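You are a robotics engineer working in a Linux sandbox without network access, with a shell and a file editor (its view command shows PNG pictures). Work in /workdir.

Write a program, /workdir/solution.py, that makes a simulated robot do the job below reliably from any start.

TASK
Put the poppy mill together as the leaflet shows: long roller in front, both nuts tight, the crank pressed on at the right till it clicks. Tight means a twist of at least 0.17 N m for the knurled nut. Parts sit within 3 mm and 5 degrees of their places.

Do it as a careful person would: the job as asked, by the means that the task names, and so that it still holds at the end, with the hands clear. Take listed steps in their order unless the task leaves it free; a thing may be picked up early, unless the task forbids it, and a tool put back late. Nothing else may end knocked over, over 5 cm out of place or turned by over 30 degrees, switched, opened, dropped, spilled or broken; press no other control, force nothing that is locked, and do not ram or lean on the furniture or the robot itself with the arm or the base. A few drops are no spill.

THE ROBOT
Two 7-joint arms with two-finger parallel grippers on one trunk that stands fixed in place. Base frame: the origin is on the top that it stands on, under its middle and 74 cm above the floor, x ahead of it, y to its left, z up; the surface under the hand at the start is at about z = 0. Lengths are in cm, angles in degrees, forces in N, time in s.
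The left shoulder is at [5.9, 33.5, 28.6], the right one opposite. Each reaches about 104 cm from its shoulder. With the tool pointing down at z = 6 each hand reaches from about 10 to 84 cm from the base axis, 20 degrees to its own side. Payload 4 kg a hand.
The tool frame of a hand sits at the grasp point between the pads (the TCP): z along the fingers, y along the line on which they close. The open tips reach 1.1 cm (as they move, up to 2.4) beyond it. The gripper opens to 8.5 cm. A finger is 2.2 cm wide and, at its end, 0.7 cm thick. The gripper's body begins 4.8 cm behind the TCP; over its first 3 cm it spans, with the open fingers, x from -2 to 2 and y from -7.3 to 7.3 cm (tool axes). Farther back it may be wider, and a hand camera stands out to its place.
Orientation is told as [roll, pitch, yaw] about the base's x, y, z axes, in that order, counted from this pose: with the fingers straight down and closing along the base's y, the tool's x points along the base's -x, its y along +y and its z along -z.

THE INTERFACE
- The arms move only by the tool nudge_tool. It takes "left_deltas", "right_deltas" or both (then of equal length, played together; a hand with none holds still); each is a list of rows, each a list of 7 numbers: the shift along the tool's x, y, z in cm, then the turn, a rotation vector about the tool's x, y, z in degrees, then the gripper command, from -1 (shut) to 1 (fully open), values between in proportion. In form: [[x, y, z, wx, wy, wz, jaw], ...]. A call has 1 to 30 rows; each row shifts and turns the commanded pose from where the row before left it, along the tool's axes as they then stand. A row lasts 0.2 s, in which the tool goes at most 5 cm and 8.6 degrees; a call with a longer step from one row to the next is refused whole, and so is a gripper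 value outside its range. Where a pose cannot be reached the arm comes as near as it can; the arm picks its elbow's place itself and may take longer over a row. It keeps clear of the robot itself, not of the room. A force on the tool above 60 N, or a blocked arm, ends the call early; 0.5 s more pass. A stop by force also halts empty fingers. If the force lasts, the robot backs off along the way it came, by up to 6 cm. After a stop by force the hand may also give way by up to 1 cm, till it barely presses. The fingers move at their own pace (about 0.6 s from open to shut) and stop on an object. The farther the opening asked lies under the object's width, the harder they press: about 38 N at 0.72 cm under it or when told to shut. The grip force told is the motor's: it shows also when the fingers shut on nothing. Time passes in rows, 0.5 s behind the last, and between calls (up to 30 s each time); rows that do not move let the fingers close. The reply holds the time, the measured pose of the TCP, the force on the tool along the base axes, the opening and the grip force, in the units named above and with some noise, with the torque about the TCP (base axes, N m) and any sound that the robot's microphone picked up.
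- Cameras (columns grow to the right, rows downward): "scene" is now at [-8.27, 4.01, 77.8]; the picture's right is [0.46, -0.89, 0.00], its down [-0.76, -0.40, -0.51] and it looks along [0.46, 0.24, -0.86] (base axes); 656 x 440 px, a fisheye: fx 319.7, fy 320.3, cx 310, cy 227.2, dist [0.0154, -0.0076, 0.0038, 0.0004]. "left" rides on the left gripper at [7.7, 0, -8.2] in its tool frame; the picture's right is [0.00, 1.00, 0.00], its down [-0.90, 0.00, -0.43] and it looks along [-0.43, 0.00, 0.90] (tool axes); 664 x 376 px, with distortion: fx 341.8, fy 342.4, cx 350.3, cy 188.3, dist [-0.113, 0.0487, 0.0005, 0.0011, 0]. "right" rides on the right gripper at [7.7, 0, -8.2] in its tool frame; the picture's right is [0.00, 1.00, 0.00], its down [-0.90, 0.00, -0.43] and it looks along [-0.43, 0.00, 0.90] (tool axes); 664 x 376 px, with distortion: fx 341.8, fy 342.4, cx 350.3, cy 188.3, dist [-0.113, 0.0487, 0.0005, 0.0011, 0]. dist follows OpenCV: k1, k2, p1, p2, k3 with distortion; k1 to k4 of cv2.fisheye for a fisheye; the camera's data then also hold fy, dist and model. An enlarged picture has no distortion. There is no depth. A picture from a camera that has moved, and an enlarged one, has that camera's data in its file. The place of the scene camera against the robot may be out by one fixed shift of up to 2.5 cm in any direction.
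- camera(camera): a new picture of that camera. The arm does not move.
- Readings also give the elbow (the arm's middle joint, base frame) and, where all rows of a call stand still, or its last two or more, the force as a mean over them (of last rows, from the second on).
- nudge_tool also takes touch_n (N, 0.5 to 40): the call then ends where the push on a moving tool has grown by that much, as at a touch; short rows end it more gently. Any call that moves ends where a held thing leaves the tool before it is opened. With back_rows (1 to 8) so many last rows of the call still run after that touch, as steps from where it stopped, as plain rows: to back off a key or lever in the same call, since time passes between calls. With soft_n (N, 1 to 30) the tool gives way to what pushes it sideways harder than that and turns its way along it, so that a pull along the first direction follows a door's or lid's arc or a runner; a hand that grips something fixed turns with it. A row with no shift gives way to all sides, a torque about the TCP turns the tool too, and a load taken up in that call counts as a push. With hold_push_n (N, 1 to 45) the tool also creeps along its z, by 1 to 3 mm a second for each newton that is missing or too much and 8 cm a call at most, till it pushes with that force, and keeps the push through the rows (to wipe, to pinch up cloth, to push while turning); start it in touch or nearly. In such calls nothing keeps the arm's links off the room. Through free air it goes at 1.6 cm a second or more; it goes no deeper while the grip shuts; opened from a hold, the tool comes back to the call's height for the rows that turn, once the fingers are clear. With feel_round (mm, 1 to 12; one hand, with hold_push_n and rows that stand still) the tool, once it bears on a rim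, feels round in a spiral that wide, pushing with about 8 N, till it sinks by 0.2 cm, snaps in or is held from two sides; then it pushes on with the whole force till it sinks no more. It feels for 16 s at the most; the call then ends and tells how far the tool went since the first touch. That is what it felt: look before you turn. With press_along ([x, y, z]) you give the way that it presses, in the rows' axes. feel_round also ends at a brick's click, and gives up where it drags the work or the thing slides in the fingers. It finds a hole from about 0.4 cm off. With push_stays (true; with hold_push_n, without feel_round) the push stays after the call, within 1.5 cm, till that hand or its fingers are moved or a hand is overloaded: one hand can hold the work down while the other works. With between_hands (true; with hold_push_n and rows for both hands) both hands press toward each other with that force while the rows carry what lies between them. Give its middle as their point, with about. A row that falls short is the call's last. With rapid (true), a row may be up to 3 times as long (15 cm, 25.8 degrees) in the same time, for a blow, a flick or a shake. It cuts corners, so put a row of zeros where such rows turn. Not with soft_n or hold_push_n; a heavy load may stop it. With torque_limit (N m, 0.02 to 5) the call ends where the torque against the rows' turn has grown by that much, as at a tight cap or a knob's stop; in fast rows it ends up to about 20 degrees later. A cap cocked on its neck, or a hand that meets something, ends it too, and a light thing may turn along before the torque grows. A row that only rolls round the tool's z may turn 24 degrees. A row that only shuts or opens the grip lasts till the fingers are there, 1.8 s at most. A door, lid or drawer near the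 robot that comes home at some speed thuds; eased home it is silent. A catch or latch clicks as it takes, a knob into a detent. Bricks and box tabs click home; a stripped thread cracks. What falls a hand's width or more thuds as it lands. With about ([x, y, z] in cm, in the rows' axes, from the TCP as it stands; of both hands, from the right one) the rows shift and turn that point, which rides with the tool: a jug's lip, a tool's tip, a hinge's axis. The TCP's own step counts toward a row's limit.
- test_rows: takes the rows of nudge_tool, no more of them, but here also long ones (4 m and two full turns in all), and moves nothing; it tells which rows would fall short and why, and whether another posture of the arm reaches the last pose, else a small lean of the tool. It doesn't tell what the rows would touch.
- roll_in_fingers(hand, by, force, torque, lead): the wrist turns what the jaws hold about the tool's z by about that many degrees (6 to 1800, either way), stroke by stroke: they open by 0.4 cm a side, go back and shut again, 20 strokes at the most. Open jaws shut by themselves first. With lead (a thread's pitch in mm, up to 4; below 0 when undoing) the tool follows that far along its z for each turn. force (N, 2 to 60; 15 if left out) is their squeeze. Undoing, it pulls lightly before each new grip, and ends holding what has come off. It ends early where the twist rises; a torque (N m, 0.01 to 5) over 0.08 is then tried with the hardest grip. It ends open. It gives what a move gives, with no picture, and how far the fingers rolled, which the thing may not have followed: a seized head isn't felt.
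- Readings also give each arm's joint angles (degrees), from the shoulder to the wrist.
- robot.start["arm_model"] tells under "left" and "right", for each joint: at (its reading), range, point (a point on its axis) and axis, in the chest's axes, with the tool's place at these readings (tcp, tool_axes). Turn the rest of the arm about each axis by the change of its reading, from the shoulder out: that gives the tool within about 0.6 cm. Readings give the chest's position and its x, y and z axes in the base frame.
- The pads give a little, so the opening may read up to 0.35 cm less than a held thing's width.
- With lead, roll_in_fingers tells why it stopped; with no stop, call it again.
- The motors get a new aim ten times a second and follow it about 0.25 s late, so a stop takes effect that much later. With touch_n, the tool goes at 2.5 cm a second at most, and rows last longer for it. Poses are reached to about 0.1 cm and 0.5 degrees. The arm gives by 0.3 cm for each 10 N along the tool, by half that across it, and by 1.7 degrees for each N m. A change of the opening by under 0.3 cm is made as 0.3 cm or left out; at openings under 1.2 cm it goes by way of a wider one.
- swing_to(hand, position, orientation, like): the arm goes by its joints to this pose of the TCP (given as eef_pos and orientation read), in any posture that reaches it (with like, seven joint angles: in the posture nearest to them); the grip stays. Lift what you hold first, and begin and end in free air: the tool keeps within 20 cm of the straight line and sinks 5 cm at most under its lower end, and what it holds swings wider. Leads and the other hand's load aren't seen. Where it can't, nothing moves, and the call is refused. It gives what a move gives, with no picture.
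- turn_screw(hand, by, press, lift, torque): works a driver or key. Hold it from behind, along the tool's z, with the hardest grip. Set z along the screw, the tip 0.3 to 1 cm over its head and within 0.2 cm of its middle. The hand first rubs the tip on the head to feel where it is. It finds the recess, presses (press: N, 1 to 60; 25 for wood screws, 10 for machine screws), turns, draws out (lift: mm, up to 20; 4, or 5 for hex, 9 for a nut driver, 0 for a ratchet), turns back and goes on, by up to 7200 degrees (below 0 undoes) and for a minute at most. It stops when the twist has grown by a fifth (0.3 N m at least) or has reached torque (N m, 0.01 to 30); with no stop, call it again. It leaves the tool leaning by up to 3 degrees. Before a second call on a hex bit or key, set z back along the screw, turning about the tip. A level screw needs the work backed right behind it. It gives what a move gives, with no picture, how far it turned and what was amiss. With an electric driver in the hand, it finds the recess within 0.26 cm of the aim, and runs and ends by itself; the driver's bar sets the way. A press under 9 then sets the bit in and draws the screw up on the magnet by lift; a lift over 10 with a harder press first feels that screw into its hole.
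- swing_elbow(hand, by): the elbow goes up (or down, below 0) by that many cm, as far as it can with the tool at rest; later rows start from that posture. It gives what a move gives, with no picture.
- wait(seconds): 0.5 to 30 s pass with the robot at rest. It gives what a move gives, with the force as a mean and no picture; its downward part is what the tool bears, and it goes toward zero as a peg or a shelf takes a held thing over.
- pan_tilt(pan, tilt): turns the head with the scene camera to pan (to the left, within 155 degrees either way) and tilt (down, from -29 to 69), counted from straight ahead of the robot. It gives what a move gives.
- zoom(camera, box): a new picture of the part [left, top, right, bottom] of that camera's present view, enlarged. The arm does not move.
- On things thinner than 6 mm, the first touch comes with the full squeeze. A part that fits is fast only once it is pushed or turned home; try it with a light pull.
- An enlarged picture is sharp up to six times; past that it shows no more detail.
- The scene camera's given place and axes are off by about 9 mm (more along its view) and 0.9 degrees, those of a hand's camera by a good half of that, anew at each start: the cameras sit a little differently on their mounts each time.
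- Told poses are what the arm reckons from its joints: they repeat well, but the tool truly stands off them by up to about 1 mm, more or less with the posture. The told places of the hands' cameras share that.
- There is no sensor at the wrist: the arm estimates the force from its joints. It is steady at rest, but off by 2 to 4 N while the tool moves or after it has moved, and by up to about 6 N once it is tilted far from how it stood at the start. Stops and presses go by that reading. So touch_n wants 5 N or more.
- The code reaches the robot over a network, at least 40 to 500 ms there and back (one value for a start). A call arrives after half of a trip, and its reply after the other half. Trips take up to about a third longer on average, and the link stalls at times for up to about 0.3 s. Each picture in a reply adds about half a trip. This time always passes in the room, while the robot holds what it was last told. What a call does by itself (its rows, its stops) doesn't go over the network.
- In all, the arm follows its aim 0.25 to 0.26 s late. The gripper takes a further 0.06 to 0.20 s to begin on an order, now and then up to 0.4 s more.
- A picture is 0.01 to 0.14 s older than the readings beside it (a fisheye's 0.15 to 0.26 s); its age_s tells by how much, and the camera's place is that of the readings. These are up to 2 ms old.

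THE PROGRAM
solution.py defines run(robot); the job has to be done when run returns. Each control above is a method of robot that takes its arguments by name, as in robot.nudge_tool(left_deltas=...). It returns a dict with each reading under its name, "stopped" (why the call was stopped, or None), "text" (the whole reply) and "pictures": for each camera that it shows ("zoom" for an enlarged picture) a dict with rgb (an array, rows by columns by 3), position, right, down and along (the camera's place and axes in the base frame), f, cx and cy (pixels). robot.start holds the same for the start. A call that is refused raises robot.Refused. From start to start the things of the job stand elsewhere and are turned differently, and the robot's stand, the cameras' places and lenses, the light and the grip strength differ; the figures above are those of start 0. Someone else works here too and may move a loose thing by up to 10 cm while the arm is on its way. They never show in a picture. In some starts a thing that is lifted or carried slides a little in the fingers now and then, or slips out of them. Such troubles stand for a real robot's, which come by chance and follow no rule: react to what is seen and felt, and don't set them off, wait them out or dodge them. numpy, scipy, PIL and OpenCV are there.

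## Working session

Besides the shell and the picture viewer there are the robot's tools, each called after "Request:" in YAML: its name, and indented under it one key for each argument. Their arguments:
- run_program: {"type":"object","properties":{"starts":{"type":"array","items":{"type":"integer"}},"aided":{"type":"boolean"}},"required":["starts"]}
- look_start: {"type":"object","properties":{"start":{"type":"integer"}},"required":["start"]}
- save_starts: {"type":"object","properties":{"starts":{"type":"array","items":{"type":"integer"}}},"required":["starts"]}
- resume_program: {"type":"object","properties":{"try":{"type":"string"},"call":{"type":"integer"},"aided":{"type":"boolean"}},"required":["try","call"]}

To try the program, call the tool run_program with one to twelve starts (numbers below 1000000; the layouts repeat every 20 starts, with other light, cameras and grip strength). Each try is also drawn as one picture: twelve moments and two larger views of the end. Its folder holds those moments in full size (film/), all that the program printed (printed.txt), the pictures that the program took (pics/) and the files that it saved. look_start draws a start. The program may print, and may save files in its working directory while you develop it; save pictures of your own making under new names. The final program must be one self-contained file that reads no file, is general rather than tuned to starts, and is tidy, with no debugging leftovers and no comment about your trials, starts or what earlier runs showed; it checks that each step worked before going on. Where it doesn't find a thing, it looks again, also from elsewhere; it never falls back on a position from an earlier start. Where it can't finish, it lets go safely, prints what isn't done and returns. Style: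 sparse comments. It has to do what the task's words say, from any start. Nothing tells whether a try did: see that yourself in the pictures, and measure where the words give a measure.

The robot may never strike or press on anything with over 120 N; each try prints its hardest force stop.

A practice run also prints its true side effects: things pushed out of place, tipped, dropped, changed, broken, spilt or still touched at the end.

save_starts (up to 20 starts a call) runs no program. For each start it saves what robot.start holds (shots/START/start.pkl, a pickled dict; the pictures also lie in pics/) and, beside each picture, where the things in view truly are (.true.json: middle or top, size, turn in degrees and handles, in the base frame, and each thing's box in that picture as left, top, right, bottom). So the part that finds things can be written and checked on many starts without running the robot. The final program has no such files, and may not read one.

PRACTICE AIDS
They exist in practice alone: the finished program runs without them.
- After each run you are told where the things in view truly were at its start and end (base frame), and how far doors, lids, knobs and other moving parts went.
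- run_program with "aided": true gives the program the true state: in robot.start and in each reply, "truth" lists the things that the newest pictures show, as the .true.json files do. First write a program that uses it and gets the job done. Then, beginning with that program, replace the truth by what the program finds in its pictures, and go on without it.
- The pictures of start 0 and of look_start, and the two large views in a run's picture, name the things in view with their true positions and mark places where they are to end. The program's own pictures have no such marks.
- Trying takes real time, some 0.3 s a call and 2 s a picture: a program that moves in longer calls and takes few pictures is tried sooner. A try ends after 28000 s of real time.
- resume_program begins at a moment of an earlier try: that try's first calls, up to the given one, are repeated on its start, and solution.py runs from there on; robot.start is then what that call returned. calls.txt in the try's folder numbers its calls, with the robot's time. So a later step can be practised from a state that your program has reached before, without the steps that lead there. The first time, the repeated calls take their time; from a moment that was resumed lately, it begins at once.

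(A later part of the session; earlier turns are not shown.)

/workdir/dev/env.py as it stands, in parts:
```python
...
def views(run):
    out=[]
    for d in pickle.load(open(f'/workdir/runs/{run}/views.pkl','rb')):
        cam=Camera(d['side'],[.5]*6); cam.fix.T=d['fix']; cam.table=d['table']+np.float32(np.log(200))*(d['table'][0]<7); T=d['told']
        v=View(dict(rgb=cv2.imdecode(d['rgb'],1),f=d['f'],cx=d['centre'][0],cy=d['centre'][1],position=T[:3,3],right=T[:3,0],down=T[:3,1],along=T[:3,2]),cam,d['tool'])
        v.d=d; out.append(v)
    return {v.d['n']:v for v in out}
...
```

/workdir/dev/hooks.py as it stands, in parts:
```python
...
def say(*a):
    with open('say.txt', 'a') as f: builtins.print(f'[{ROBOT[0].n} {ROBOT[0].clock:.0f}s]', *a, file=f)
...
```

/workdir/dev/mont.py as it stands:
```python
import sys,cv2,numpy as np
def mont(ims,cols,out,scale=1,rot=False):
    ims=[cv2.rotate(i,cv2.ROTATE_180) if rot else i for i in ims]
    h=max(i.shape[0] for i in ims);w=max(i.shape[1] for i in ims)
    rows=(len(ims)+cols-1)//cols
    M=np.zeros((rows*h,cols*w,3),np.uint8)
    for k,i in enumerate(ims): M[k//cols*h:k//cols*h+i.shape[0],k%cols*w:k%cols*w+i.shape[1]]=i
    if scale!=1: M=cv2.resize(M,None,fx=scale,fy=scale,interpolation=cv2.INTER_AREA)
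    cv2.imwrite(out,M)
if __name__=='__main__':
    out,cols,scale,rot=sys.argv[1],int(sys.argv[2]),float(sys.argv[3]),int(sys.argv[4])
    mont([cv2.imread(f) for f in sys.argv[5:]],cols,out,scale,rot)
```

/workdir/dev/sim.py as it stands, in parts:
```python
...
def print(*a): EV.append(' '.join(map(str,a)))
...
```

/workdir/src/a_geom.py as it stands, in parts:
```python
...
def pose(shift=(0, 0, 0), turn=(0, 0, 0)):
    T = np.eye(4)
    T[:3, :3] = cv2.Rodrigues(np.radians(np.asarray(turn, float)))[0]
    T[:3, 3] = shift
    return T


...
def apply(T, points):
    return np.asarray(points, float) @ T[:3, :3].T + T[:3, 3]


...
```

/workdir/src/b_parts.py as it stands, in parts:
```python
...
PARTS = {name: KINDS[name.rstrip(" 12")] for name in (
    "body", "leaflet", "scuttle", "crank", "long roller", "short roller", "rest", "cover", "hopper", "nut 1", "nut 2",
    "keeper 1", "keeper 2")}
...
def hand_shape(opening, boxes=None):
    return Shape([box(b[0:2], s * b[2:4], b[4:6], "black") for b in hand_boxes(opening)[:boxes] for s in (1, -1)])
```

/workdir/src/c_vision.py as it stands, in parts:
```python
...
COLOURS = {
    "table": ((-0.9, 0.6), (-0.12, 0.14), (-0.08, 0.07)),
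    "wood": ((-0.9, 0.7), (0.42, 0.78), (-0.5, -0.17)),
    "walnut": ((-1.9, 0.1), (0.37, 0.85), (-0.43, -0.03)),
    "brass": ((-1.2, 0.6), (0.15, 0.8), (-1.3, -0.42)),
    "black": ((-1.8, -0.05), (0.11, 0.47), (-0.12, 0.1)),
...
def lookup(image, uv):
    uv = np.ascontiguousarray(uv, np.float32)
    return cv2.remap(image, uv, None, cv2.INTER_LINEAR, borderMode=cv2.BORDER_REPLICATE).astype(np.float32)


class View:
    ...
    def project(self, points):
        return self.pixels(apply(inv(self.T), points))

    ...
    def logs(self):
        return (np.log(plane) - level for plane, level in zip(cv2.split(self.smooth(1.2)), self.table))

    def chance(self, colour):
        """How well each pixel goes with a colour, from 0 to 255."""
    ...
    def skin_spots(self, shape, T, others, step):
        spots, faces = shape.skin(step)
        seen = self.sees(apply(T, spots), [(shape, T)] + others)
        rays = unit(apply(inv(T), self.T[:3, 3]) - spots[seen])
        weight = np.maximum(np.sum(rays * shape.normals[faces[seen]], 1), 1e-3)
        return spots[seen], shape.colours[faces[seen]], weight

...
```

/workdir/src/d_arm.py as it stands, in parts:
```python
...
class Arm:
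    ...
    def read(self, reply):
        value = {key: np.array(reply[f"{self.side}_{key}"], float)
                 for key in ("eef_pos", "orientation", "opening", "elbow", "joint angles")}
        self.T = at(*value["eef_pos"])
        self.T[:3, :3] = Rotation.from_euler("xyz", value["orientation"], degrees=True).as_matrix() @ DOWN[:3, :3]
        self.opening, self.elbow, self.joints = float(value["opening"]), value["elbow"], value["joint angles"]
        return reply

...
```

View /tmp/a.png

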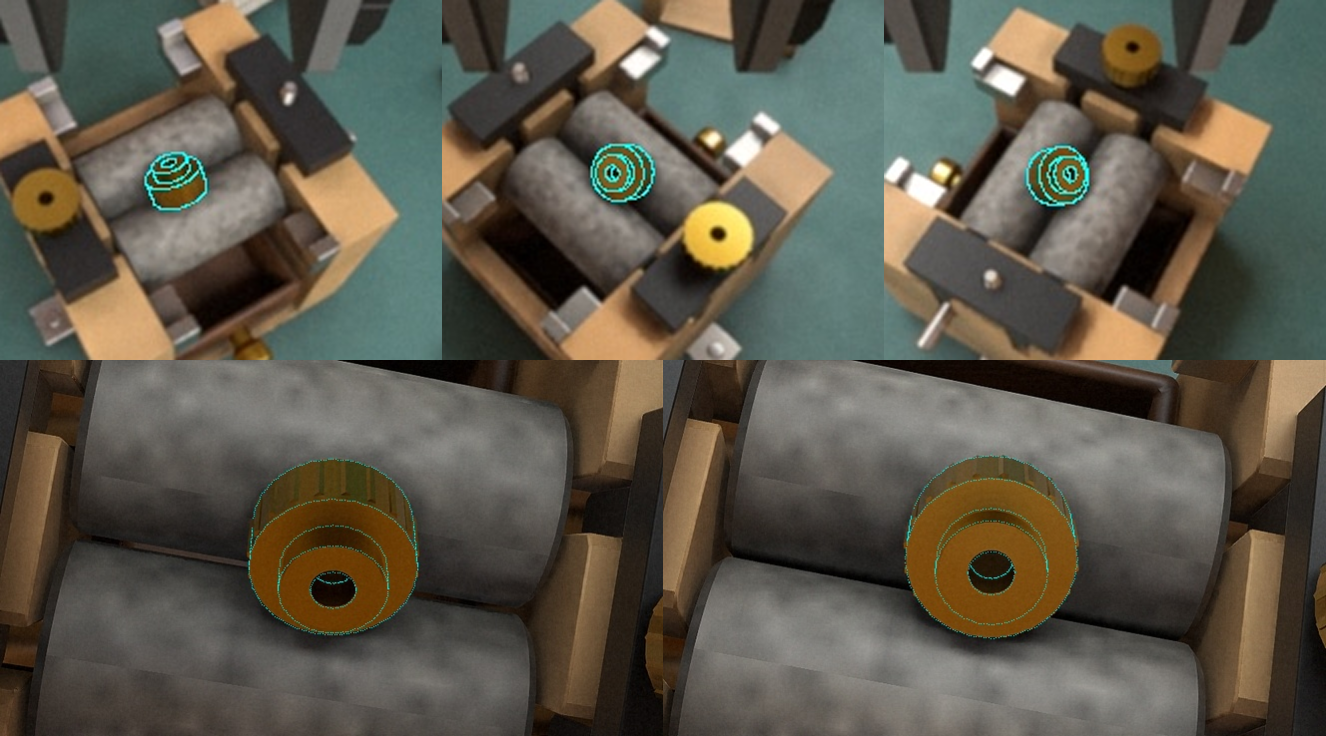

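```bash
cd /workdir; export OMP_NUM_THREADS=1 OPENBLAS_NUM_THREADS=1; cat > dev/h3.py <<'E'
exec(open('/workdir/dev/env.py').read())
import re,os
# tint of each part in the inspect views
out=collections.defaultdict(list)
for run in sys.argv[1:]:
    run=os.path.basename(run); txt=open(f'/workdir/runs/{run}/say.txt').read(); V=views(run)
    for n,name,six_ in re.findall(r'\[(\d+) \d+s\]   inspect ([a-z]+(?: roller| \d)?) \[([^\]]*)\]',txt)+([('301','nut 1','39.95 0.22 12.32 118.03 -95.87 -39.4')] if run=='039_start413' else []):
        v=V[int(n)]; x=np.array(six_.split(),float); T=pose(x[:3],x[3:]); sh=PARTS[name].shape
        H=[(PARTS[k].shape,P) for k,P in v.d['places'].items() if k!=name]+[(hand_shape(round(v.d['opening'],1),6),v.tool)]
        S,c,w=v.skin_spots(sh,T,H,sh.radius/12); uv=v.project(apply(T,S))[None]
        r,g,b=(lookup(p.astype(np.float32),uv)[0] for p in v.logs())
        for col in set(c):
            m=c==col; ch=lookup(v.chance(col),uv)[0][m]/255
            if m.sum()>10: out[name.rstrip(' 12'),col].append((np.average(ch,weights=w[m]),run[4:],n,*[np.percentile(t[m],[15,85]).round(2) for t in ((r+g+b)/3,r-g,b-g)]))
        v.maps.clear()
for k,L in out.items():
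    L.sort(key=lambda r:r[0]); print(k,len(L),'median',round(L[len(L)//2][0],2),COLOURS[k[1]])
    for r in L[:3]:
        if r[0]<.75: print('    ',round(r[0],2),*r[1:])
E
python3 dev/h3.py runs/03[23468]_* runs/039_*
```

```text
('scuttle', np.str_('brass')) 54 median 0.85 ((-1.2, 0.6), (0.15, 0.8), (-1.3, -0.42))
     0.55 start315 56 [-1.17 -0.32] [0.14 0.72] [-1.32 -0.18]
     0.75 start218 92 [-0.6  -0.17] [0.24 0.71] [-1.11 -0.35]
('scuttle', np.str_('walnut')) 62 median 0.97 ((-1.9, 0.1), (0.37, 0.85), (-0.43, -0.03))
('long roller', np.str_('steel')) 45 median 0.99 ((-1.5, 0.9), (0.0, 0.55), (-0.24, 0.05))
     0.73 start400 81 [-0.16  0.63] [0.1  0.34] [-0.05  0.09]
('long roller', np.str_('stone')) 45 median 0.98 ((-0.7, 0.7), (0.27, 0.54), (-0.2, 0.03))
('short roller', np.str_('steel')) 51 median 0.97 ((-1.5, 0.9), (0.0, 0.55), (-0.24, 0.05))
('short roller', np.str_('stone')) 51 median 0.98 ((-0.7, 0.7), (0.27, 0.54), (-0.2, 0.03))
('keeper', np.str_('black')) 116 median 0.98 ((-1.8, -0.05), (0.11, 0.47), (-0.12, 0.1))
     0.71 start312 281 [-0.89 -0.51] [0.19 0.54] [-0.28  0.05]
     0.75 start306 159 [-1.61 -0.54] [0.14 0.49] [-0.25  0.01]
     0.75 start406 156 [-1.59 -0.58] [0.17 0.53] [-0.28  0.  ]
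('nut', np.str_('brass')) 112 median 0.9 ((-1.2, 0.6), (0.15, 0.8), (-1.3, -0.42))
     0.44 start413 301 [-0.8  -0.45] [0.52 0.83] [-1.49 -0.45]
('crank', np.str_('wood')) 68 median 0.97 ((-0.9, 0.7), (0.42, 0.78), (-0.5, -0.17))
('crank', np.str_('red')) 69 median 0.93 ((-1.3, 0.3), (0.8, 1.7), (-0.18, 0.05))
     0.63 start218 317 [-0.46 -0.11] [0.69 1.23] [-0.29 -0.02]
     0.65 start318 325 [-0.39 -0.13] [0.71 1.23] [-0.31 -0.02]
     0.75 start307 302 [-0.7  -0.08] [0.74 1.34] [-0.34 -0.05]
('hopper', np.str_('steel')) 65 median 0.95 ((-1.5, 0.9), (0.0, 0.55), (-0.24, 0.05))
('cover', np.str_('wood')) 44 median 1.0 ((-0.9, 0.7), (0.42, 0.78), (-0.5, -0.17))
```

```bash
cd /workdir; wc -l src/*.py; cat src/g_job.py
```

```text
  178 src/a_geom.py
  208 src/b_parts.py
  298 src/c_vision.py
  294 src/d_arm.py
  382 src/e_bench.py
  336 src/f_handle.py
  226 src/g_job.py
   13 src/h_run.py
 1935 total


# ---------------------------------------------------------------- the leaflet's steps

def scuttle_ways():
    return [Way(lift / 8 + (15 - start) / 2, [at(x, 0, FLOOR + z) for x, z in (
        (-start, lift), (-2, lift), (-2, 0.25), (SCUTTLE_X, 0.25), (SCUTTLE_X, 0))])
        for lift in (0.8, 2.2, 3.7) for start in (15, 13.5)]


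def crank_pose(swing, y=CRANK_SEAT):
    return at(-SLOT_X, -y, AXLE_Z) @ rot_y(90 + swing) @ rot_x(90)


def crank_ways():
    return [Way(abs(swing) / 60, [crank_pose(swing, AXLE_END + 1.2), crank_pose(swing)]) for swing in range(-90, 91, 15)]


def lowering(title, names, place, height, short_by=(0,), anchor="body"):
    return Step(title, names, anchor, place, lowered(place, height, short_by))


Step = collections.namedtuple("Step", "title names anchor place ways")
SIDES = (("left", STUD_Y), ("right", -STUD_Y))
STEPS = [
    Step("scuttle", ["scuttle"], "body", at(SCUTTLE_X, 0, FLOOR), scuttle_ways()),
    lowering("long roller", ["long roller"], at(-SLOT_X, 0, AXLE_Z), 5.2),
    lowering("short roller", ["short roller"], at(SLOT_X, 0, AXLE_Z), 5.2, (0, 0.3, 0.6, 1, 1.5, 2, 2.6)),
    *[lowering(f"{side} keeper", ["keeper 1", "keeper 2"], at(0, y, KEEPER_Z), 6.5) for side, y in SIDES],
    *[Step(f"{side} nut", ["nut 1", "nut 2"], "body", at(0, y, NUT_Z), lowered(at(0, y, STUD_TOP - 0.1), 1.2))
      for side, y in SIDES],
    Step("crank", ["crank"], "body", crank_pose(0), crank_ways()),
    lowering("hopper", ["hopper"], at(z=LEDGE_Z), 4.5),
    lowering("cover", ["cover"], at(z=HOPPER_TOP - COVER_LIP), 4, anchor="hopper"),
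]


def misplacement(name, T, place):
    """By how many cm and degrees a part is off its place; a round one may have any turn about its axis."""
    off = inv(place) @ T
    if "roller" in name or "nut" in name or name == "crank":
        k = 1 if "roller" in name else 2
        along = abs(off[k, k]) if name == "short roller" else off[k, k]
        return np.linalg.norm(off[:3, 3]), np.degrees(np.arccos(np.clip(along, -1, 1)))
    return np.linalg.norm(off[:3, 3]), min(apart(S, off)[1] for S in PARTS[name].alike)


def in_place(name, T, place):
    distance, angle = misplacement(name, T, place)
    return distance < 0.27 and angle < 4.5


class Job(Handler):
    clicked = False

    def persist(self, title, action, tries):
        """Tries an action, each time with the hands free, till it tells that it has worked."""
        for _ in range(tries):
            try:
                self.free_hands()
                if action():
                    return
            except (Trouble, self.robot.Refused) as trouble:
                print(f"{title}: {trouble}")
        raise Trouble(f"no success with the {title}")

    def fit(self, step):
        self.persist(step.title, lambda: self.attempt(step), 20)

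    def stand_clear(self):
        for arm in self.arms:
            self.park(arm)
        return True

    def finish(self):
        """Leaves the hands empty and clear of the work; as a last resort, sets a part down right where it is."""
        try:
            self.persist("last moves", self.stand_clear, 4)
        except Trouble:
            for arm in self.arms:
                with contextlib.suppress(Trouble, self.robot.Refused):
                    if arm.held:
                        arm.feel(shifted(arm.T, -arm.T[2, 3] * Z), 6)
                        self.let_go(arm)

    def attempt(self, step):
        """Fits a part, or else does what has to come first; tells whether it is in place."""
        if self.missing():
            self.find_again()
        anchor = self.places[step.anchor]
        names = sorted((name for name in step.names if name in self.places and name not in self.fitted),
                       key=lambda name: apart(self.places[name], anchor @ step.place)[0])
        if not names:
            raise Trouble("the part is nowhere to be seen")
        name, found = names[0], inv(anchor) @ self.places[names[0]]
        distance, angle = misplacement(name, found, step.place)
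        if "nut" in name and distance < 0.9 and angle < 6:
            plan = self.choose(name, lowered(self.places[name], 0), True)
            if plan is None or not self.take(plan, lift=False):
                return False
            found = self.tighten(plan.arm, name, step.place)
        elif not in_place(name, found, step.place) or name == "crank" and not self.clicked:
            ways, upright = [Way(way.cost, [anchor @ T for T in way.poses]) for way in step.ways], "nut" in name
            plan = next(filter(None, (self.choose(name, ways, upright) for name in names)), None)
            if plan is None:
                self.make_way(name, ways, upright)
                return False
            if not self.take(plan):
                return False
            name = plan.name
            found = self.put_in(step, name, plan.arm, [inv(anchor) @ T for T in plan.poses])
        if not in_place(name, found, step.place) and (arm := self.look_at(middle_of(name, self.places[name]), 27, self.arms)):
            found = self.check(arm, name, step.anchor, [self.places[name]])
        if not in_place(name, found, step.place):
            raise Trouble("the {} sits {:.1f} cm and {:.0f} degrees off its place".format(name, *misplacement(name, found, step.place)))
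        if name == "crank" and not self.clicked:
            raise Trouble("the crank hasn't clicked")
        self.fitted.append(name)
        return True

    def aim(self, step, arm, poses):
        """Brings the held part to the start of its way in; tells the tool's poses along that way."""
        anchor = self.places[step.anchor]
        self.move(arm, anchor @ poses[0] @ inv(arm.hold))
        view = self.sight(arm, [(anchor @ poses[1])[:3, 3] + 2.5 * np.r_[np.eye(3), -np.eye(3)]])
        seen, room = self.locate(arm, view, step.anchor), self.room(None)
        tools = [seen @ T @ inv(arm.hold) for T in poses]
        gap = min(room.hand_gap(anchor @ inv(seen) @ T, arm.opening) for T in through(tools))
        if gap < 0.02 or not arm.can_follow(through(tools)):
            arm.failed.append(tools[0])
            raise Trouble(f"the {arm.held} has slid in the fingers and has to be taken anew")
        arm.go(tools[0])
        return tools

    def put_in(self, step, name, arm, poses):
        """Takes the held part along its way in and lets go; tells where it then is against the anchor."""
        if name == "cover":
            # Its play and the hopper's would add up, so it is centred on the body once its lip is in.
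            centre = (inv(self.places["hopper"]) @ self.places["body"] @ at(z=LEDGE_Z))[:3, 3] * [1, 1, 0]
            poses = [poses[0], shifted(poses[-1], 0.2 * Z), shifted(poses[-1], centre)]
        insert = self.start_nut if "nut" in name else self.press_on if name == "crank" else self.slide_in
        for aside in (0, 0, 0.12, -0.12, 0.25, -0.25) if insert == self.slide_in else (0, 0, 0):
            tools = self.aim(step, arm, [at(y=aside) @ T for T in poses])
            arm.way_out, self.leads[name] = tools[:1], [self.places[step.anchor] @ poses[-1]]
            if insert(arm, tools):
                break
            self.back_out(arm)
        else:
            arm.failed.append(tools[0])
            raise Trouble(f"the {name} doesn't go home")
        if "nut" in name:
            return self.tighten(arm, name, step.place)
        self.let_go(arm)
        if name == "crank":
            self.robot.wait(seconds=4)
            if not self.clicked:
                self.check_crank(arm)
                self.push_home(arm)
            return self.check_crank(arm)
        lands = shifted(poses[-1], Z * (step.place[2, 3] - poses[-1][2, 3]))
        return self.check(arm, name, step.anchor, [self.places[step.anchor] @ lands])

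    def slide_in(self, arm, tools):
        for T in tools[1:-1]:
            if arm.feel(T) > 0.3:
                return False
            arm.way_out.append(T)
        return arm.feel(shifted(tools[-1], -0.1 * Z)) < 0.3

    def start_nut(self, arm, tools):
        """Sets the nut on the stud's end; tells whether it sits there squarely."""
        if np.linalg.norm(arm.hold[:2, 3]) > 0.4 or tilt_of(arm.hold) > 4.5:
            raise Trouble("the nut sits askew in the fingers")
        aimed, short = tools[-1] @ arm.hold, arm.feel(shifted(tools[-1], -0.6 * Z), 6, 0.1)
        self.sight(arm)
        off, angle = misplacement("nut", arm.T @ arm.hold, shifted(aimed, (short - 0.6) * Z))
        return 0.3 < short < 0.9 and off < 0.17 and angle < 3

    def tighten(self, arm, name, place):
        """Runs the nut down, looking after every two turns how far it has come."""
        self.places[name], arm.held = arm.T @ arm.hold, None
        arm.way_out = [shifted(arm.T, 4 * Z)]
        arm.roll(240, TIGHT)
        torque, stops = TIGHT, 0
        for _ in range(9):
            found = self.check(arm, name, "body", [self.places[name]])
            left = found[2, 3] - NUT_Z
            if stops == 2 or not in_place(name, shifted(found, -left * Z), place):
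                break
            grasp = apply(self.places[name], (0, 0, 0.35 + tip_reach(2.45)))
            arm.go(at(*grasp) @ rot_z(turn_of(arm.T @ inv(DOWN))[2]) @ DOWN)
            if arm.roll(120 if stops else np.clip(360 * left / PITCH, 360, 720), torque):
                stops += 1
            elif left < 0.05:
                torque = max(0.2, torque - 0.03)
        self.withdraw(arm)
        if stops < 2:
            raise Trouble("the nut doesn't come tight")
        return found

    def press_on(self, arm, tools):
        way = unit(tools[-1][:3, 3] - tools[0][:3, 3])
        if arm.feel(shifted(tools[-1], 0.3 * way), 8, 0.1) > 1.1:
            return False
        self.clicked = arm.press(way, (14, 19, 24))
        arm.hold = inv(arm.T) @ tools[-1] @ arm.hold
        return True

    def check_crank(self, arm):
        outs = (0,) if self.clicked else (0.3, 0.8, 1.3)
        poses = [crank_pose(swing, CRANK_SEAT + out) for swing in range(-90, 91, 10) for out in outs]
        return self.check(arm, "crank", "body", [self.places["body"] @ T for T in poses])

    def push_home(self, arm):
        """Pushes on the crank's hub with the shut fingers."""
        body, T = self.places["body"], arm.T.copy()
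        way = body[:3, 1]
        x, _, z = way @ T[:3, :3]
        T[:3, 3] = apply(body @ crank_pose(0), (0, 0, 2.19)) - T[:3, :3] @ [1.1 * x, 0, tip_reach(SHUT) - 0.8 * (1 - z)]
        arm.set_jaws(SHUT)
        self.move(arm, shifted(T, -2.6 * way))
        arm.way_out = [arm.T]
        if 0.2 < arm.feel(shifted(T, 0.6 * way), 8, 0.1) < 2.3:
            self.clicked = arm.press(way, (20, 26, 32, 38, 44))
        self.back_out(arm)
        self.withdraw(arm)
```

```bash
cd /workdir; cat src/c_vision.py; cat dev/mk.sh; cat dev/sub.py
```

```text
# ---------------------------------------------------------------- pictures

# Brightness, redness and blueness against the table's, as logarithms: least and most.
COLOURS = {
    "table": ((-0.9, 0.6), (-0.12, 0.14), (-0.08, 0.07)),
    "wood": ((-0.9, 0.7), (0.42, 0.78), (-0.5, -0.17)),
    "walnut": ((-1.9, 0.1), (0.37, 0.85), (-0.43, -0.03)),
    "brass": ((-1.2, 0.6), (0.15, 0.8), (-1.3, -0.42)),
    "black": ((-1.8, -0.05), (0.11, 0.47), (-0.12, 0.1)),
    "red": ((-1.3, 0.3), (0.8, 1.7), (-0.18, 0.05)),
    "stone": ((-0.7, 0.7), (0.27, 0.54), (-0.2, 0.03)),
    "paper": ((-0.3, 1.0), (0.23, 0.5), (-0.2, 0.03)),
    "steel": ((-1.5, 0.9), (0.0, 0.55), (-0.24, 0.05)),
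    "glare": ((0.55, 2.0), (0.15, 0.6), (-1.3, 0.03)),
}
SHINY = ("brass", "steel")
ON_TABLE = (1, 1, 0.05, 0.01, 0.01, 8)
Match = collections.namedtuple("Match", "score share spots")


class Guess:
    """A pose, and by how much it may be off along and about its parent's axes."""

    def __init__(self, T, spread):
        self.T, self.prior, self.spread = T.copy(), T.copy(), np.array(spread, float)

    def offset(self):
        return np.r_[self.T[:3, 3] - self.prior[:3, 3], turn_of(self.T @ inv(self.prior))]

    def move(self, step):
        self.T = pose(self.T[:3, 3] + step[:3], step[3:]) @ at(*-self.T[:3, 3]) @ self.T


class Camera:
    def __init__(self, name, spread):
        self.name, self.fix, self.table = name, Guess(np.eye(4), spread), None


def told_pose(picture):
    T = at(*picture["position"])
    T[:3, :3] = Rotation.from_matrix(np.array([picture[k] for k in ("right", "down", "along")]).T).as_matrix()
    return T


def lookup(image, uv):
    uv = np.ascontiguousarray(uv, np.float32)
    return cv2.remap(image, uv, None, cv2.INTER_LINEAR, borderMode=cv2.BORDER_REPLICATE).astype(np.float32)


class View:
    def __init__(self, picture, camera, tool=None):
        self.rgb, self.camera, self.tool, self.told = picture["rgb"], camera, tool, told_pose(picture)
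        self.f, self.centre = picture["f"], np.array([picture["cx"], picture["cy"]])
        self.values, self.maps = (self.rgb.astype(np.uint16) + 12) * 200, {}
        sparse = np.log(self.values[::5, ::5]).reshape(-1, 3)
        green = (sparse[:, 1] > sparse[:, 0] + 0.14) & (sparse[:, 2] > sparse[:, 0] + 0.05)
        if green.mean() > 0.2 or camera.table is None:
            camera.table = np.median(sparse[green] if green.any() else sparse, axis=0)
        self.table = camera.table

    @property
    def T(self):
        return self.told @ self.camera.fix.T

    def pixels(self, q):
        return q[..., :2] / np.maximum(q[..., 2:], 0.1) * self.f + self.centre

    def project(self, points):
        return self.pixels(apply(inv(self.T), points))

    def holds(self, uv):
        return np.all((uv > 4) & (uv < np.array(self.rgb.shape[1::-1]) - 5), axis=-1)

    def smooth(self, sigma):
        if ("smooth", sigma) not in self.maps:
            self.maps["smooth", sigma] = cv2.GaussianBlur(self.values, (0, 0), sigma)
        return self.maps["smooth", sigma]

    def noise(self):
        rows = self.smooth(0.75)[::3].astype(np.float32)
        return np.median(np.linalg.norm(rows[:, 2::3] - rows[:, :-2:3], axis=2)) / 2.2

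    def logs(self):
        return (np.log(plane) - level for plane, level in zip(cv2.split(self.smooth(1.2)), self.table))

    def chance(self, colour):
        """How well each pixel goes with a colour, from 0 to 255."""
        if colour not in self.maps:
            r, g, b = self.logs()
            off = sum((np.maximum(np.maximum(low - t, t - high), 0) / soft) ** 2
                      for t, (low, high), soft in zip(((r + g + b) / 3, r - g, b - g), COLOURS[colour], (0.2, 0.05, 0.04)))
            self.maps[colour] = (255.5 * np.exp(-off / 2)).astype(np.uint8)
            if colour in SHINY:
                self.maps[colour] = np.maximum(self.maps[colour], self.chance("glare") // 5 * 4)
        return self.maps[colour]

    def grain(self, sigma):
        """Cosine and sine of twice the edges' normal, spread out by sigma pixels."""
        if "grain" not in self.maps:
            xx = yy = xy = 0
            for plane in self.logs():
                x, y = (cv2.Sobel(plane, cv2.CV_32F, *d, scale=1 / 8) for d in ((1, 0), (0, 1)))
                xx, yy, xy = xx + x * x, yy + y * y, xy + x * y
            self.maps["grain"] = np.dstack([xx - yy, 2 * xy]) / (xx + yy + 0.03 ** 2)[..., None]
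        spread = cv2.GaussianBlur(self.maps["grain"], (0, 0), sigma)
        spread /= np.maximum(np.hypot(spread[..., 0], spread[..., 1]), min(1, 1.5 / sigma))[..., None]
        return spread

    def sees(self, points, others):
        eye = self.T[:3, 3]
        seen = self.holds(self.project(points))
        for shape, T in others:
            if seen.any():
                seen[seen] = ~shape.hides(apply(inv(T), eye), apply(inv(T), points[seen]))
        return seen

    def edge_spots(self, shape, T, others, step):
        """Spots on the part's edges that are in sight and the edges' ways there, in its own frame."""
        a, b, share = shape.outline(apply(inv(T), self.T[:3, 3]), step)
        span = shape.verts[b] - shape.verts[a]
        spots = shape.verts[a] + span * share[:, None]
        seen = self.sees(apply(T, spots), [(shape, T)] + others)
        return spots[seen], unit(span[seen])

    def skin_spots(self, shape, T, others, step):
        spots, faces = shape.skin(step)
        seen = self.sees(apply(T, spots), [(shape, T)] + others)
        rays = unit(apply(inv(T), self.T[:3, 3]) - spots[seen])
        weight = np.maximum(np.sum(rays * shape.normals[faces[seen]], 1), 1e-3)
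        return spots[seen], shape.colours[faces[seen]], weight

    def normals(self, M, spots, ways):
        q = apply(M, spots)
        uv = self.pixels(q)
        along = unit(self.pixels(apply(M, spots + 0.01 * ways)) - uv)
        return q, uv, along[:, ::-1] * [1, -1]

    def edges_near(self, uv, normal, sigma):
        """How far along each normal the picture's edges lie, and how strong they are."""
        step = max(0.5, sigma / 4)
        offsets = np.arange(-np.ceil(3 * sigma / step) - 2, np.ceil(3 * sigma / step) + 3) * step
        blur = max(0.75, round(sigma / 2.5) / 2)
        lines = uv[:, None] + offsets[:, None] * normal[:, None]
        along = normal[:, None, ::-1] * [2, -2]
        profile = sum(lookup(self.smooth(blur), lines + k * along) for k in (-1, 0, 1))
        profile /= profile.mean(1, keepdims=True)
        slope = np.linalg.norm(profile[:, 2:] - profile[:, :-2], axis=2) / (2 * step) * max(1, blur)
        left, mid, right = slope[:, :-2], slope[:, 1:-1], slope[:, 2:]
        peak = (mid > left) & (mid >= right)
        where = offsets[2:-2] + step * peak * 0.5 * (left - right) / np.minimum(left - 2 * mid + right, -1e-9)
        return where, peak * mid


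def adjust(terms, free, widths):
    """Moves the free guesses till the models' edges lie on the pictures'.
    A term is a view, a shape, its guess, whether the hand holds it, and what may hide it."""
    slot = {id(guess): np.arange(6 * k, 6 * k + 6) for k, guess in enumerate(free)}
    firm = np.concatenate([guess.spread ** -2.0 for guess in free])
    for width in widths:
        spots = [view.edge_spots(shape, (view.tool if held else np.eye(4)) @ guess.T, others, shape.radius / 25)
                 for view, shape, guess, held, others in terms]
        for _ in range(3):
            H, g = np.diag(firm), -firm * np.concatenate([guess.offset() for guess in free])
            for (view, _, guess, held, _), (P, ways) in zip(terms, spots):
                if len(P) < 8:
                    continue
                parent = inv(view.T) @ (view.tool if held else np.eye(4))
                q, uv, normal = view.normals(parent @ guess.T, P, ways)
                sigma = max(1.2, width * view.f / np.median(q[:, 2]))
                where, slope = view.edges_near(uv, normal, sigma)
                pull = slope ** 2.5 / (slope ** 2 + 0.05 ** 2) * np.exp(-0.5 * (where / sigma) ** 2)
                total = pull.sum(1)
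                miss = (pull * where).sum(1) / (total + 1e-9)
                weight = total / (total + 0.1) / (2 * sigma) ** 2
                G = np.c_[normal, -np.sum(normal * q[:, :2], 1) / q[:, 2]] * view.f / q[:, 2:]
                Gp = G @ parent[:3, :3]
                blocks = [(guess, np.c_[Gp, np.radians(np.cross(P @ guess.T[:3, :3].T, Gp))]),
                          (view.camera.fix, -np.c_[G, np.radians(np.cross(q, G))])]
                blocks = [(slot[id(owner)], J) for owner, J in blocks if id(owner) in slot]
                k, J = np.concatenate([b[0] for b in blocks]), np.hstack([b[1] for b in blocks])
                H[np.ix_(k, k)] += J.T @ (J * weight[:, None])
                g[k] += J.T @ (weight * miss)
            step = 1.4 * np.linalg.solve(H, g)
            for guess in free:
                guess.move(step[slot[id(guess)]])


def match(view, shape, T, others):
    """How well the picture shows the shape there, from 0 to 1, and how much of it is in sight."""
    P, ways = view.edge_spots(shape, T, others, shape.radius / 25)
    spots, colours, weight = view.skin_spots(shape, T, others, shape.radius / 12)
    if len(P) < 12 or len(spots) < 6:
        return Match(0.0, 0.0, 0)
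    q, uv, normal = view.normals(inv(view.T) @ T, P, ways)
    sigma = max(1.2, 0.006 * shape.radius * view.f / np.median(q[:, 2]))
    where, slope = view.edges_near(uv, normal, sigma)
    faint = np.hypot(0.015, 2 * view.noise / lookup(view.smooth(3), uv[:, None]).mean(2))
    rarity = np.sum(normal @ np.linalg.inv(normal.T @ normal / len(P) + 0.03 * np.eye(2)) * normal, 1)
    edges = np.average(np.max(slope ** 2 / (slope ** 2 + faint ** 2) * np.exp(-0.5 * (where / sigma) ** 2), 1), weights=rarity)
    uv = view.project(apply(T, spots))[None]
    tint = sum(np.sum((weight * lookup(view.chance(c), uv)[0])[colours == c]) for c in set(colours)) / weight.sum() / 255
    whole = len(shape.outline(apply(inv(T), view.T[:3, 3]), shape.radius / 25)[0])
    bare = max(len(view.edge_spots(shape, T, [], shape.radius / 25)[0]), 0.4 * whole)
    return Match(float(edges * tint), len(P) / bare, len(P))


def cover_mask(view, others):
    mask = np.zeros(view.rgb.shape[:2], np.uint8)
    for shape, T in others:
        q = apply(inv(view.T) @ T, shape.verts)
        for tri in view.pixels(q)[shape.tris[(q[shape.tris, 2] > 1).all(1)]]:
            cv2.fillConvexPoly(mask, np.round(tri).astype(np.int32), 1)
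    return cv2.dilate(mask, np.ones((5, 5), np.uint8)) > 0


def search(view, kind, lies, area, others, most=7, turn=10):
    """Likely poses of a part that lies on the table; area tells for points whether it may be there."""
    shape, C = kind.shape, view.T
    step = np.clip(shape.radius / 10, 0.35, 1.5)
    grid = np.stack(np.meshgrid(np.arange(-10, 100, step), np.arange(-75, 75, step), [0.0]), -1).reshape(-1, 3)
    grid = grid[area(grid)]
    middle = grid + [0, 0, apply(lies[0], shape.middle)[2]]
    uv = view.project(middle)
    inside = view.holds(uv)
    if not inside.any():
        return []
    grid, uv = grid[inside], uv[inside].astype(int)
    distance = np.median(apply(inv(C), middle[inside])[:, 2])
    scale, free = view.f / distance, ~cover_mask(view, others)
    tints = {c: view.chance(c) * free for c in set(shape.colours)}
    if "steel" in tints:
        tints["steel"] = np.minimum(tints["steel"], 255 - view.chance("table"))
    side = int(shape.radius * scale) | 1
    grid = grid[cv2.blur(tints[kind.colour], (side, side))[uv[:, 1], uv[:, 0]] > 18]
    grain = view.grain(0.6 * step * scale)
    grain[~free] = 0
    for tint in tints.values():
        tint[~free] = 75
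    tiles = np.floor(grid[:, :2] / (distance / 4)) @ [1, 1000]
    found = []
    for tile in np.unique(tiles):
        spots = grid[tiles == tile]
        centre = spots[np.argmin(np.linalg.norm(spots - spots.mean(0), axis=1))]
        moves = ((spots - centre) @ C[:3, :3])[:, None].astype(np.float32)
        for lie in lies:
            turns = kind.turns if abs(lie[2, 2]) > 0.99 else 1
            for yaw in np.arange(0, 360 / turns, turn if turns < 10 else 360):
                T = at(*centre) @ rot_z(yaw) @ lie
                P, ways = view.edge_spots(shape, T, [], shape.radius / 6)
                S, colours, weight = view.skin_spots(shape, T, [], shape.radius / 6)
                if len(P) < 8 or len(S) < 4:
                    continue
                q, _, normal = view.normals(inv(C) @ T, P, ways)
                double = np.c_[normal[:, 0] ** 2 - normal[:, 1] ** 2, 2 * normal[:, 0] * normal[:, 1]]
                score = lookup(grain, view.pixels(q + moves)).reshape(len(spots), -1) @ double.ravel() / len(P)
                for c in set(colours):
                    mine = colours == c
                    q = apply(inv(C) @ T, S[mine])
                    score += 0.6 / 255 * lookup(tints[c], view.pixels(q + moves)) @ weight[mine] / weight.sum()
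                for _ in range(2):
                    k = np.argmax(score)
                    found.append((score[k], shifted(T, spots[k] - centre)))
                    score[np.linalg.norm(spots - spots[k], axis=1) < shape.radius] = -1
    best = []
    for score, T in sorted(found, key=lambda f: -f[0])[:200]:
        if len(best) < most and all(d > 3 * step or a > 25 for d, a in (apart(T, other) for other in best)):
            best.append(T)
    return best


def settle(looks, shape, T, spread, wide=1.0):
    """Fits a shape to some views, each with what hides things in it: weight of evidence, score, share seen, pose."""
    guess = Guess(T, spread)
    widths = np.clip(shape.radius / 10, 0.35, 1.5) * np.array([0.9 * wide, 0.5 * wide, 0.3, 0.15])
    adjust([(view, shape, guess, False, others) for view, others in looks], [guess], widths)
    score, share, spots = np.array([match(view, shape, guess.T, others) for view, others in looks]).T
    return (score - 0.33) @ spots, score @ share / (share.sum() + 1e-9), share.mean(), guess.T


def find(view, kind, lies, area, others, spread=ON_TABLE):
    """The best match of a part on the table: score, pose."""
    fits = [settle([(view, others)], kind.shape, T, spread) for T in search(view, kind, lies, area, others)]
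    return max([(score * min(1, share / 0.6), T) for _, score, share, T in fits], key=lambda f: f[0], default=(0.0, None))


def mosaic(raw, zooms, f=800.0, size=(1640, 1180), centre=(820, 640)):
    """One picture without distortion from the fisheye's and its enlarged parts."""
    lens = np.array([[raw["f"], 0, raw["cx"]], [0, raw["fy"], raw["cy"]], [0, 0, 1]])
    flat = np.array([[f, 0, centre[0]], [0, f, centre[1]], [0, 0, 1]])
    rgb = cv2.fisheye.undistortImage(raw["rgb"], lens, np.array(raw["dist"]), Knew=flat, new_size=size)
    for zoom in zooms:
        k = f / zoom["f"]
        warp = np.array([[k, 0, centre[0] - k * zoom["cx"]], [0, k, centre[1] - k * zoom["cy"]]])
        cv2.warpAffine(zoom["rgb"], warp, size, rgb, cv2.INTER_LINEAR, cv2.BORDER_TRANSPARENT)
    return {**raw, "rgb": rgb, "f": f, "cx": centre[0], "cy": centre[1]}
#!/bin/bash
# usage: mk.sh UPTO [RESUME] [extra file]
cd /workdir
(cat src/*.py dev/hooks.py; echo "UPTO, RESUME = ${1:-None}, '${2}'"; cat dev/main.py $3) > solution.py
python3 -c "import ast;ast.parse(open('solution.py').read())"
def sub(path, old, new):
    path = '/workdir/' + path
    s = open(path).read()
    assert s.count(old) == 1, (path, old, s.count(old))
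    open(path, 'w').write(s.replace(old, new))
def between(path, start, end, new):
    path = '/workdir/' + path
    s = open(path).read()
    assert s.count(start) == 1, (path, start, s.count(start))
    a = s.index(start); b = s.index(end, a) if end else len(s)
    open(path, 'w').write(s[:a] + new + s[b:])
```

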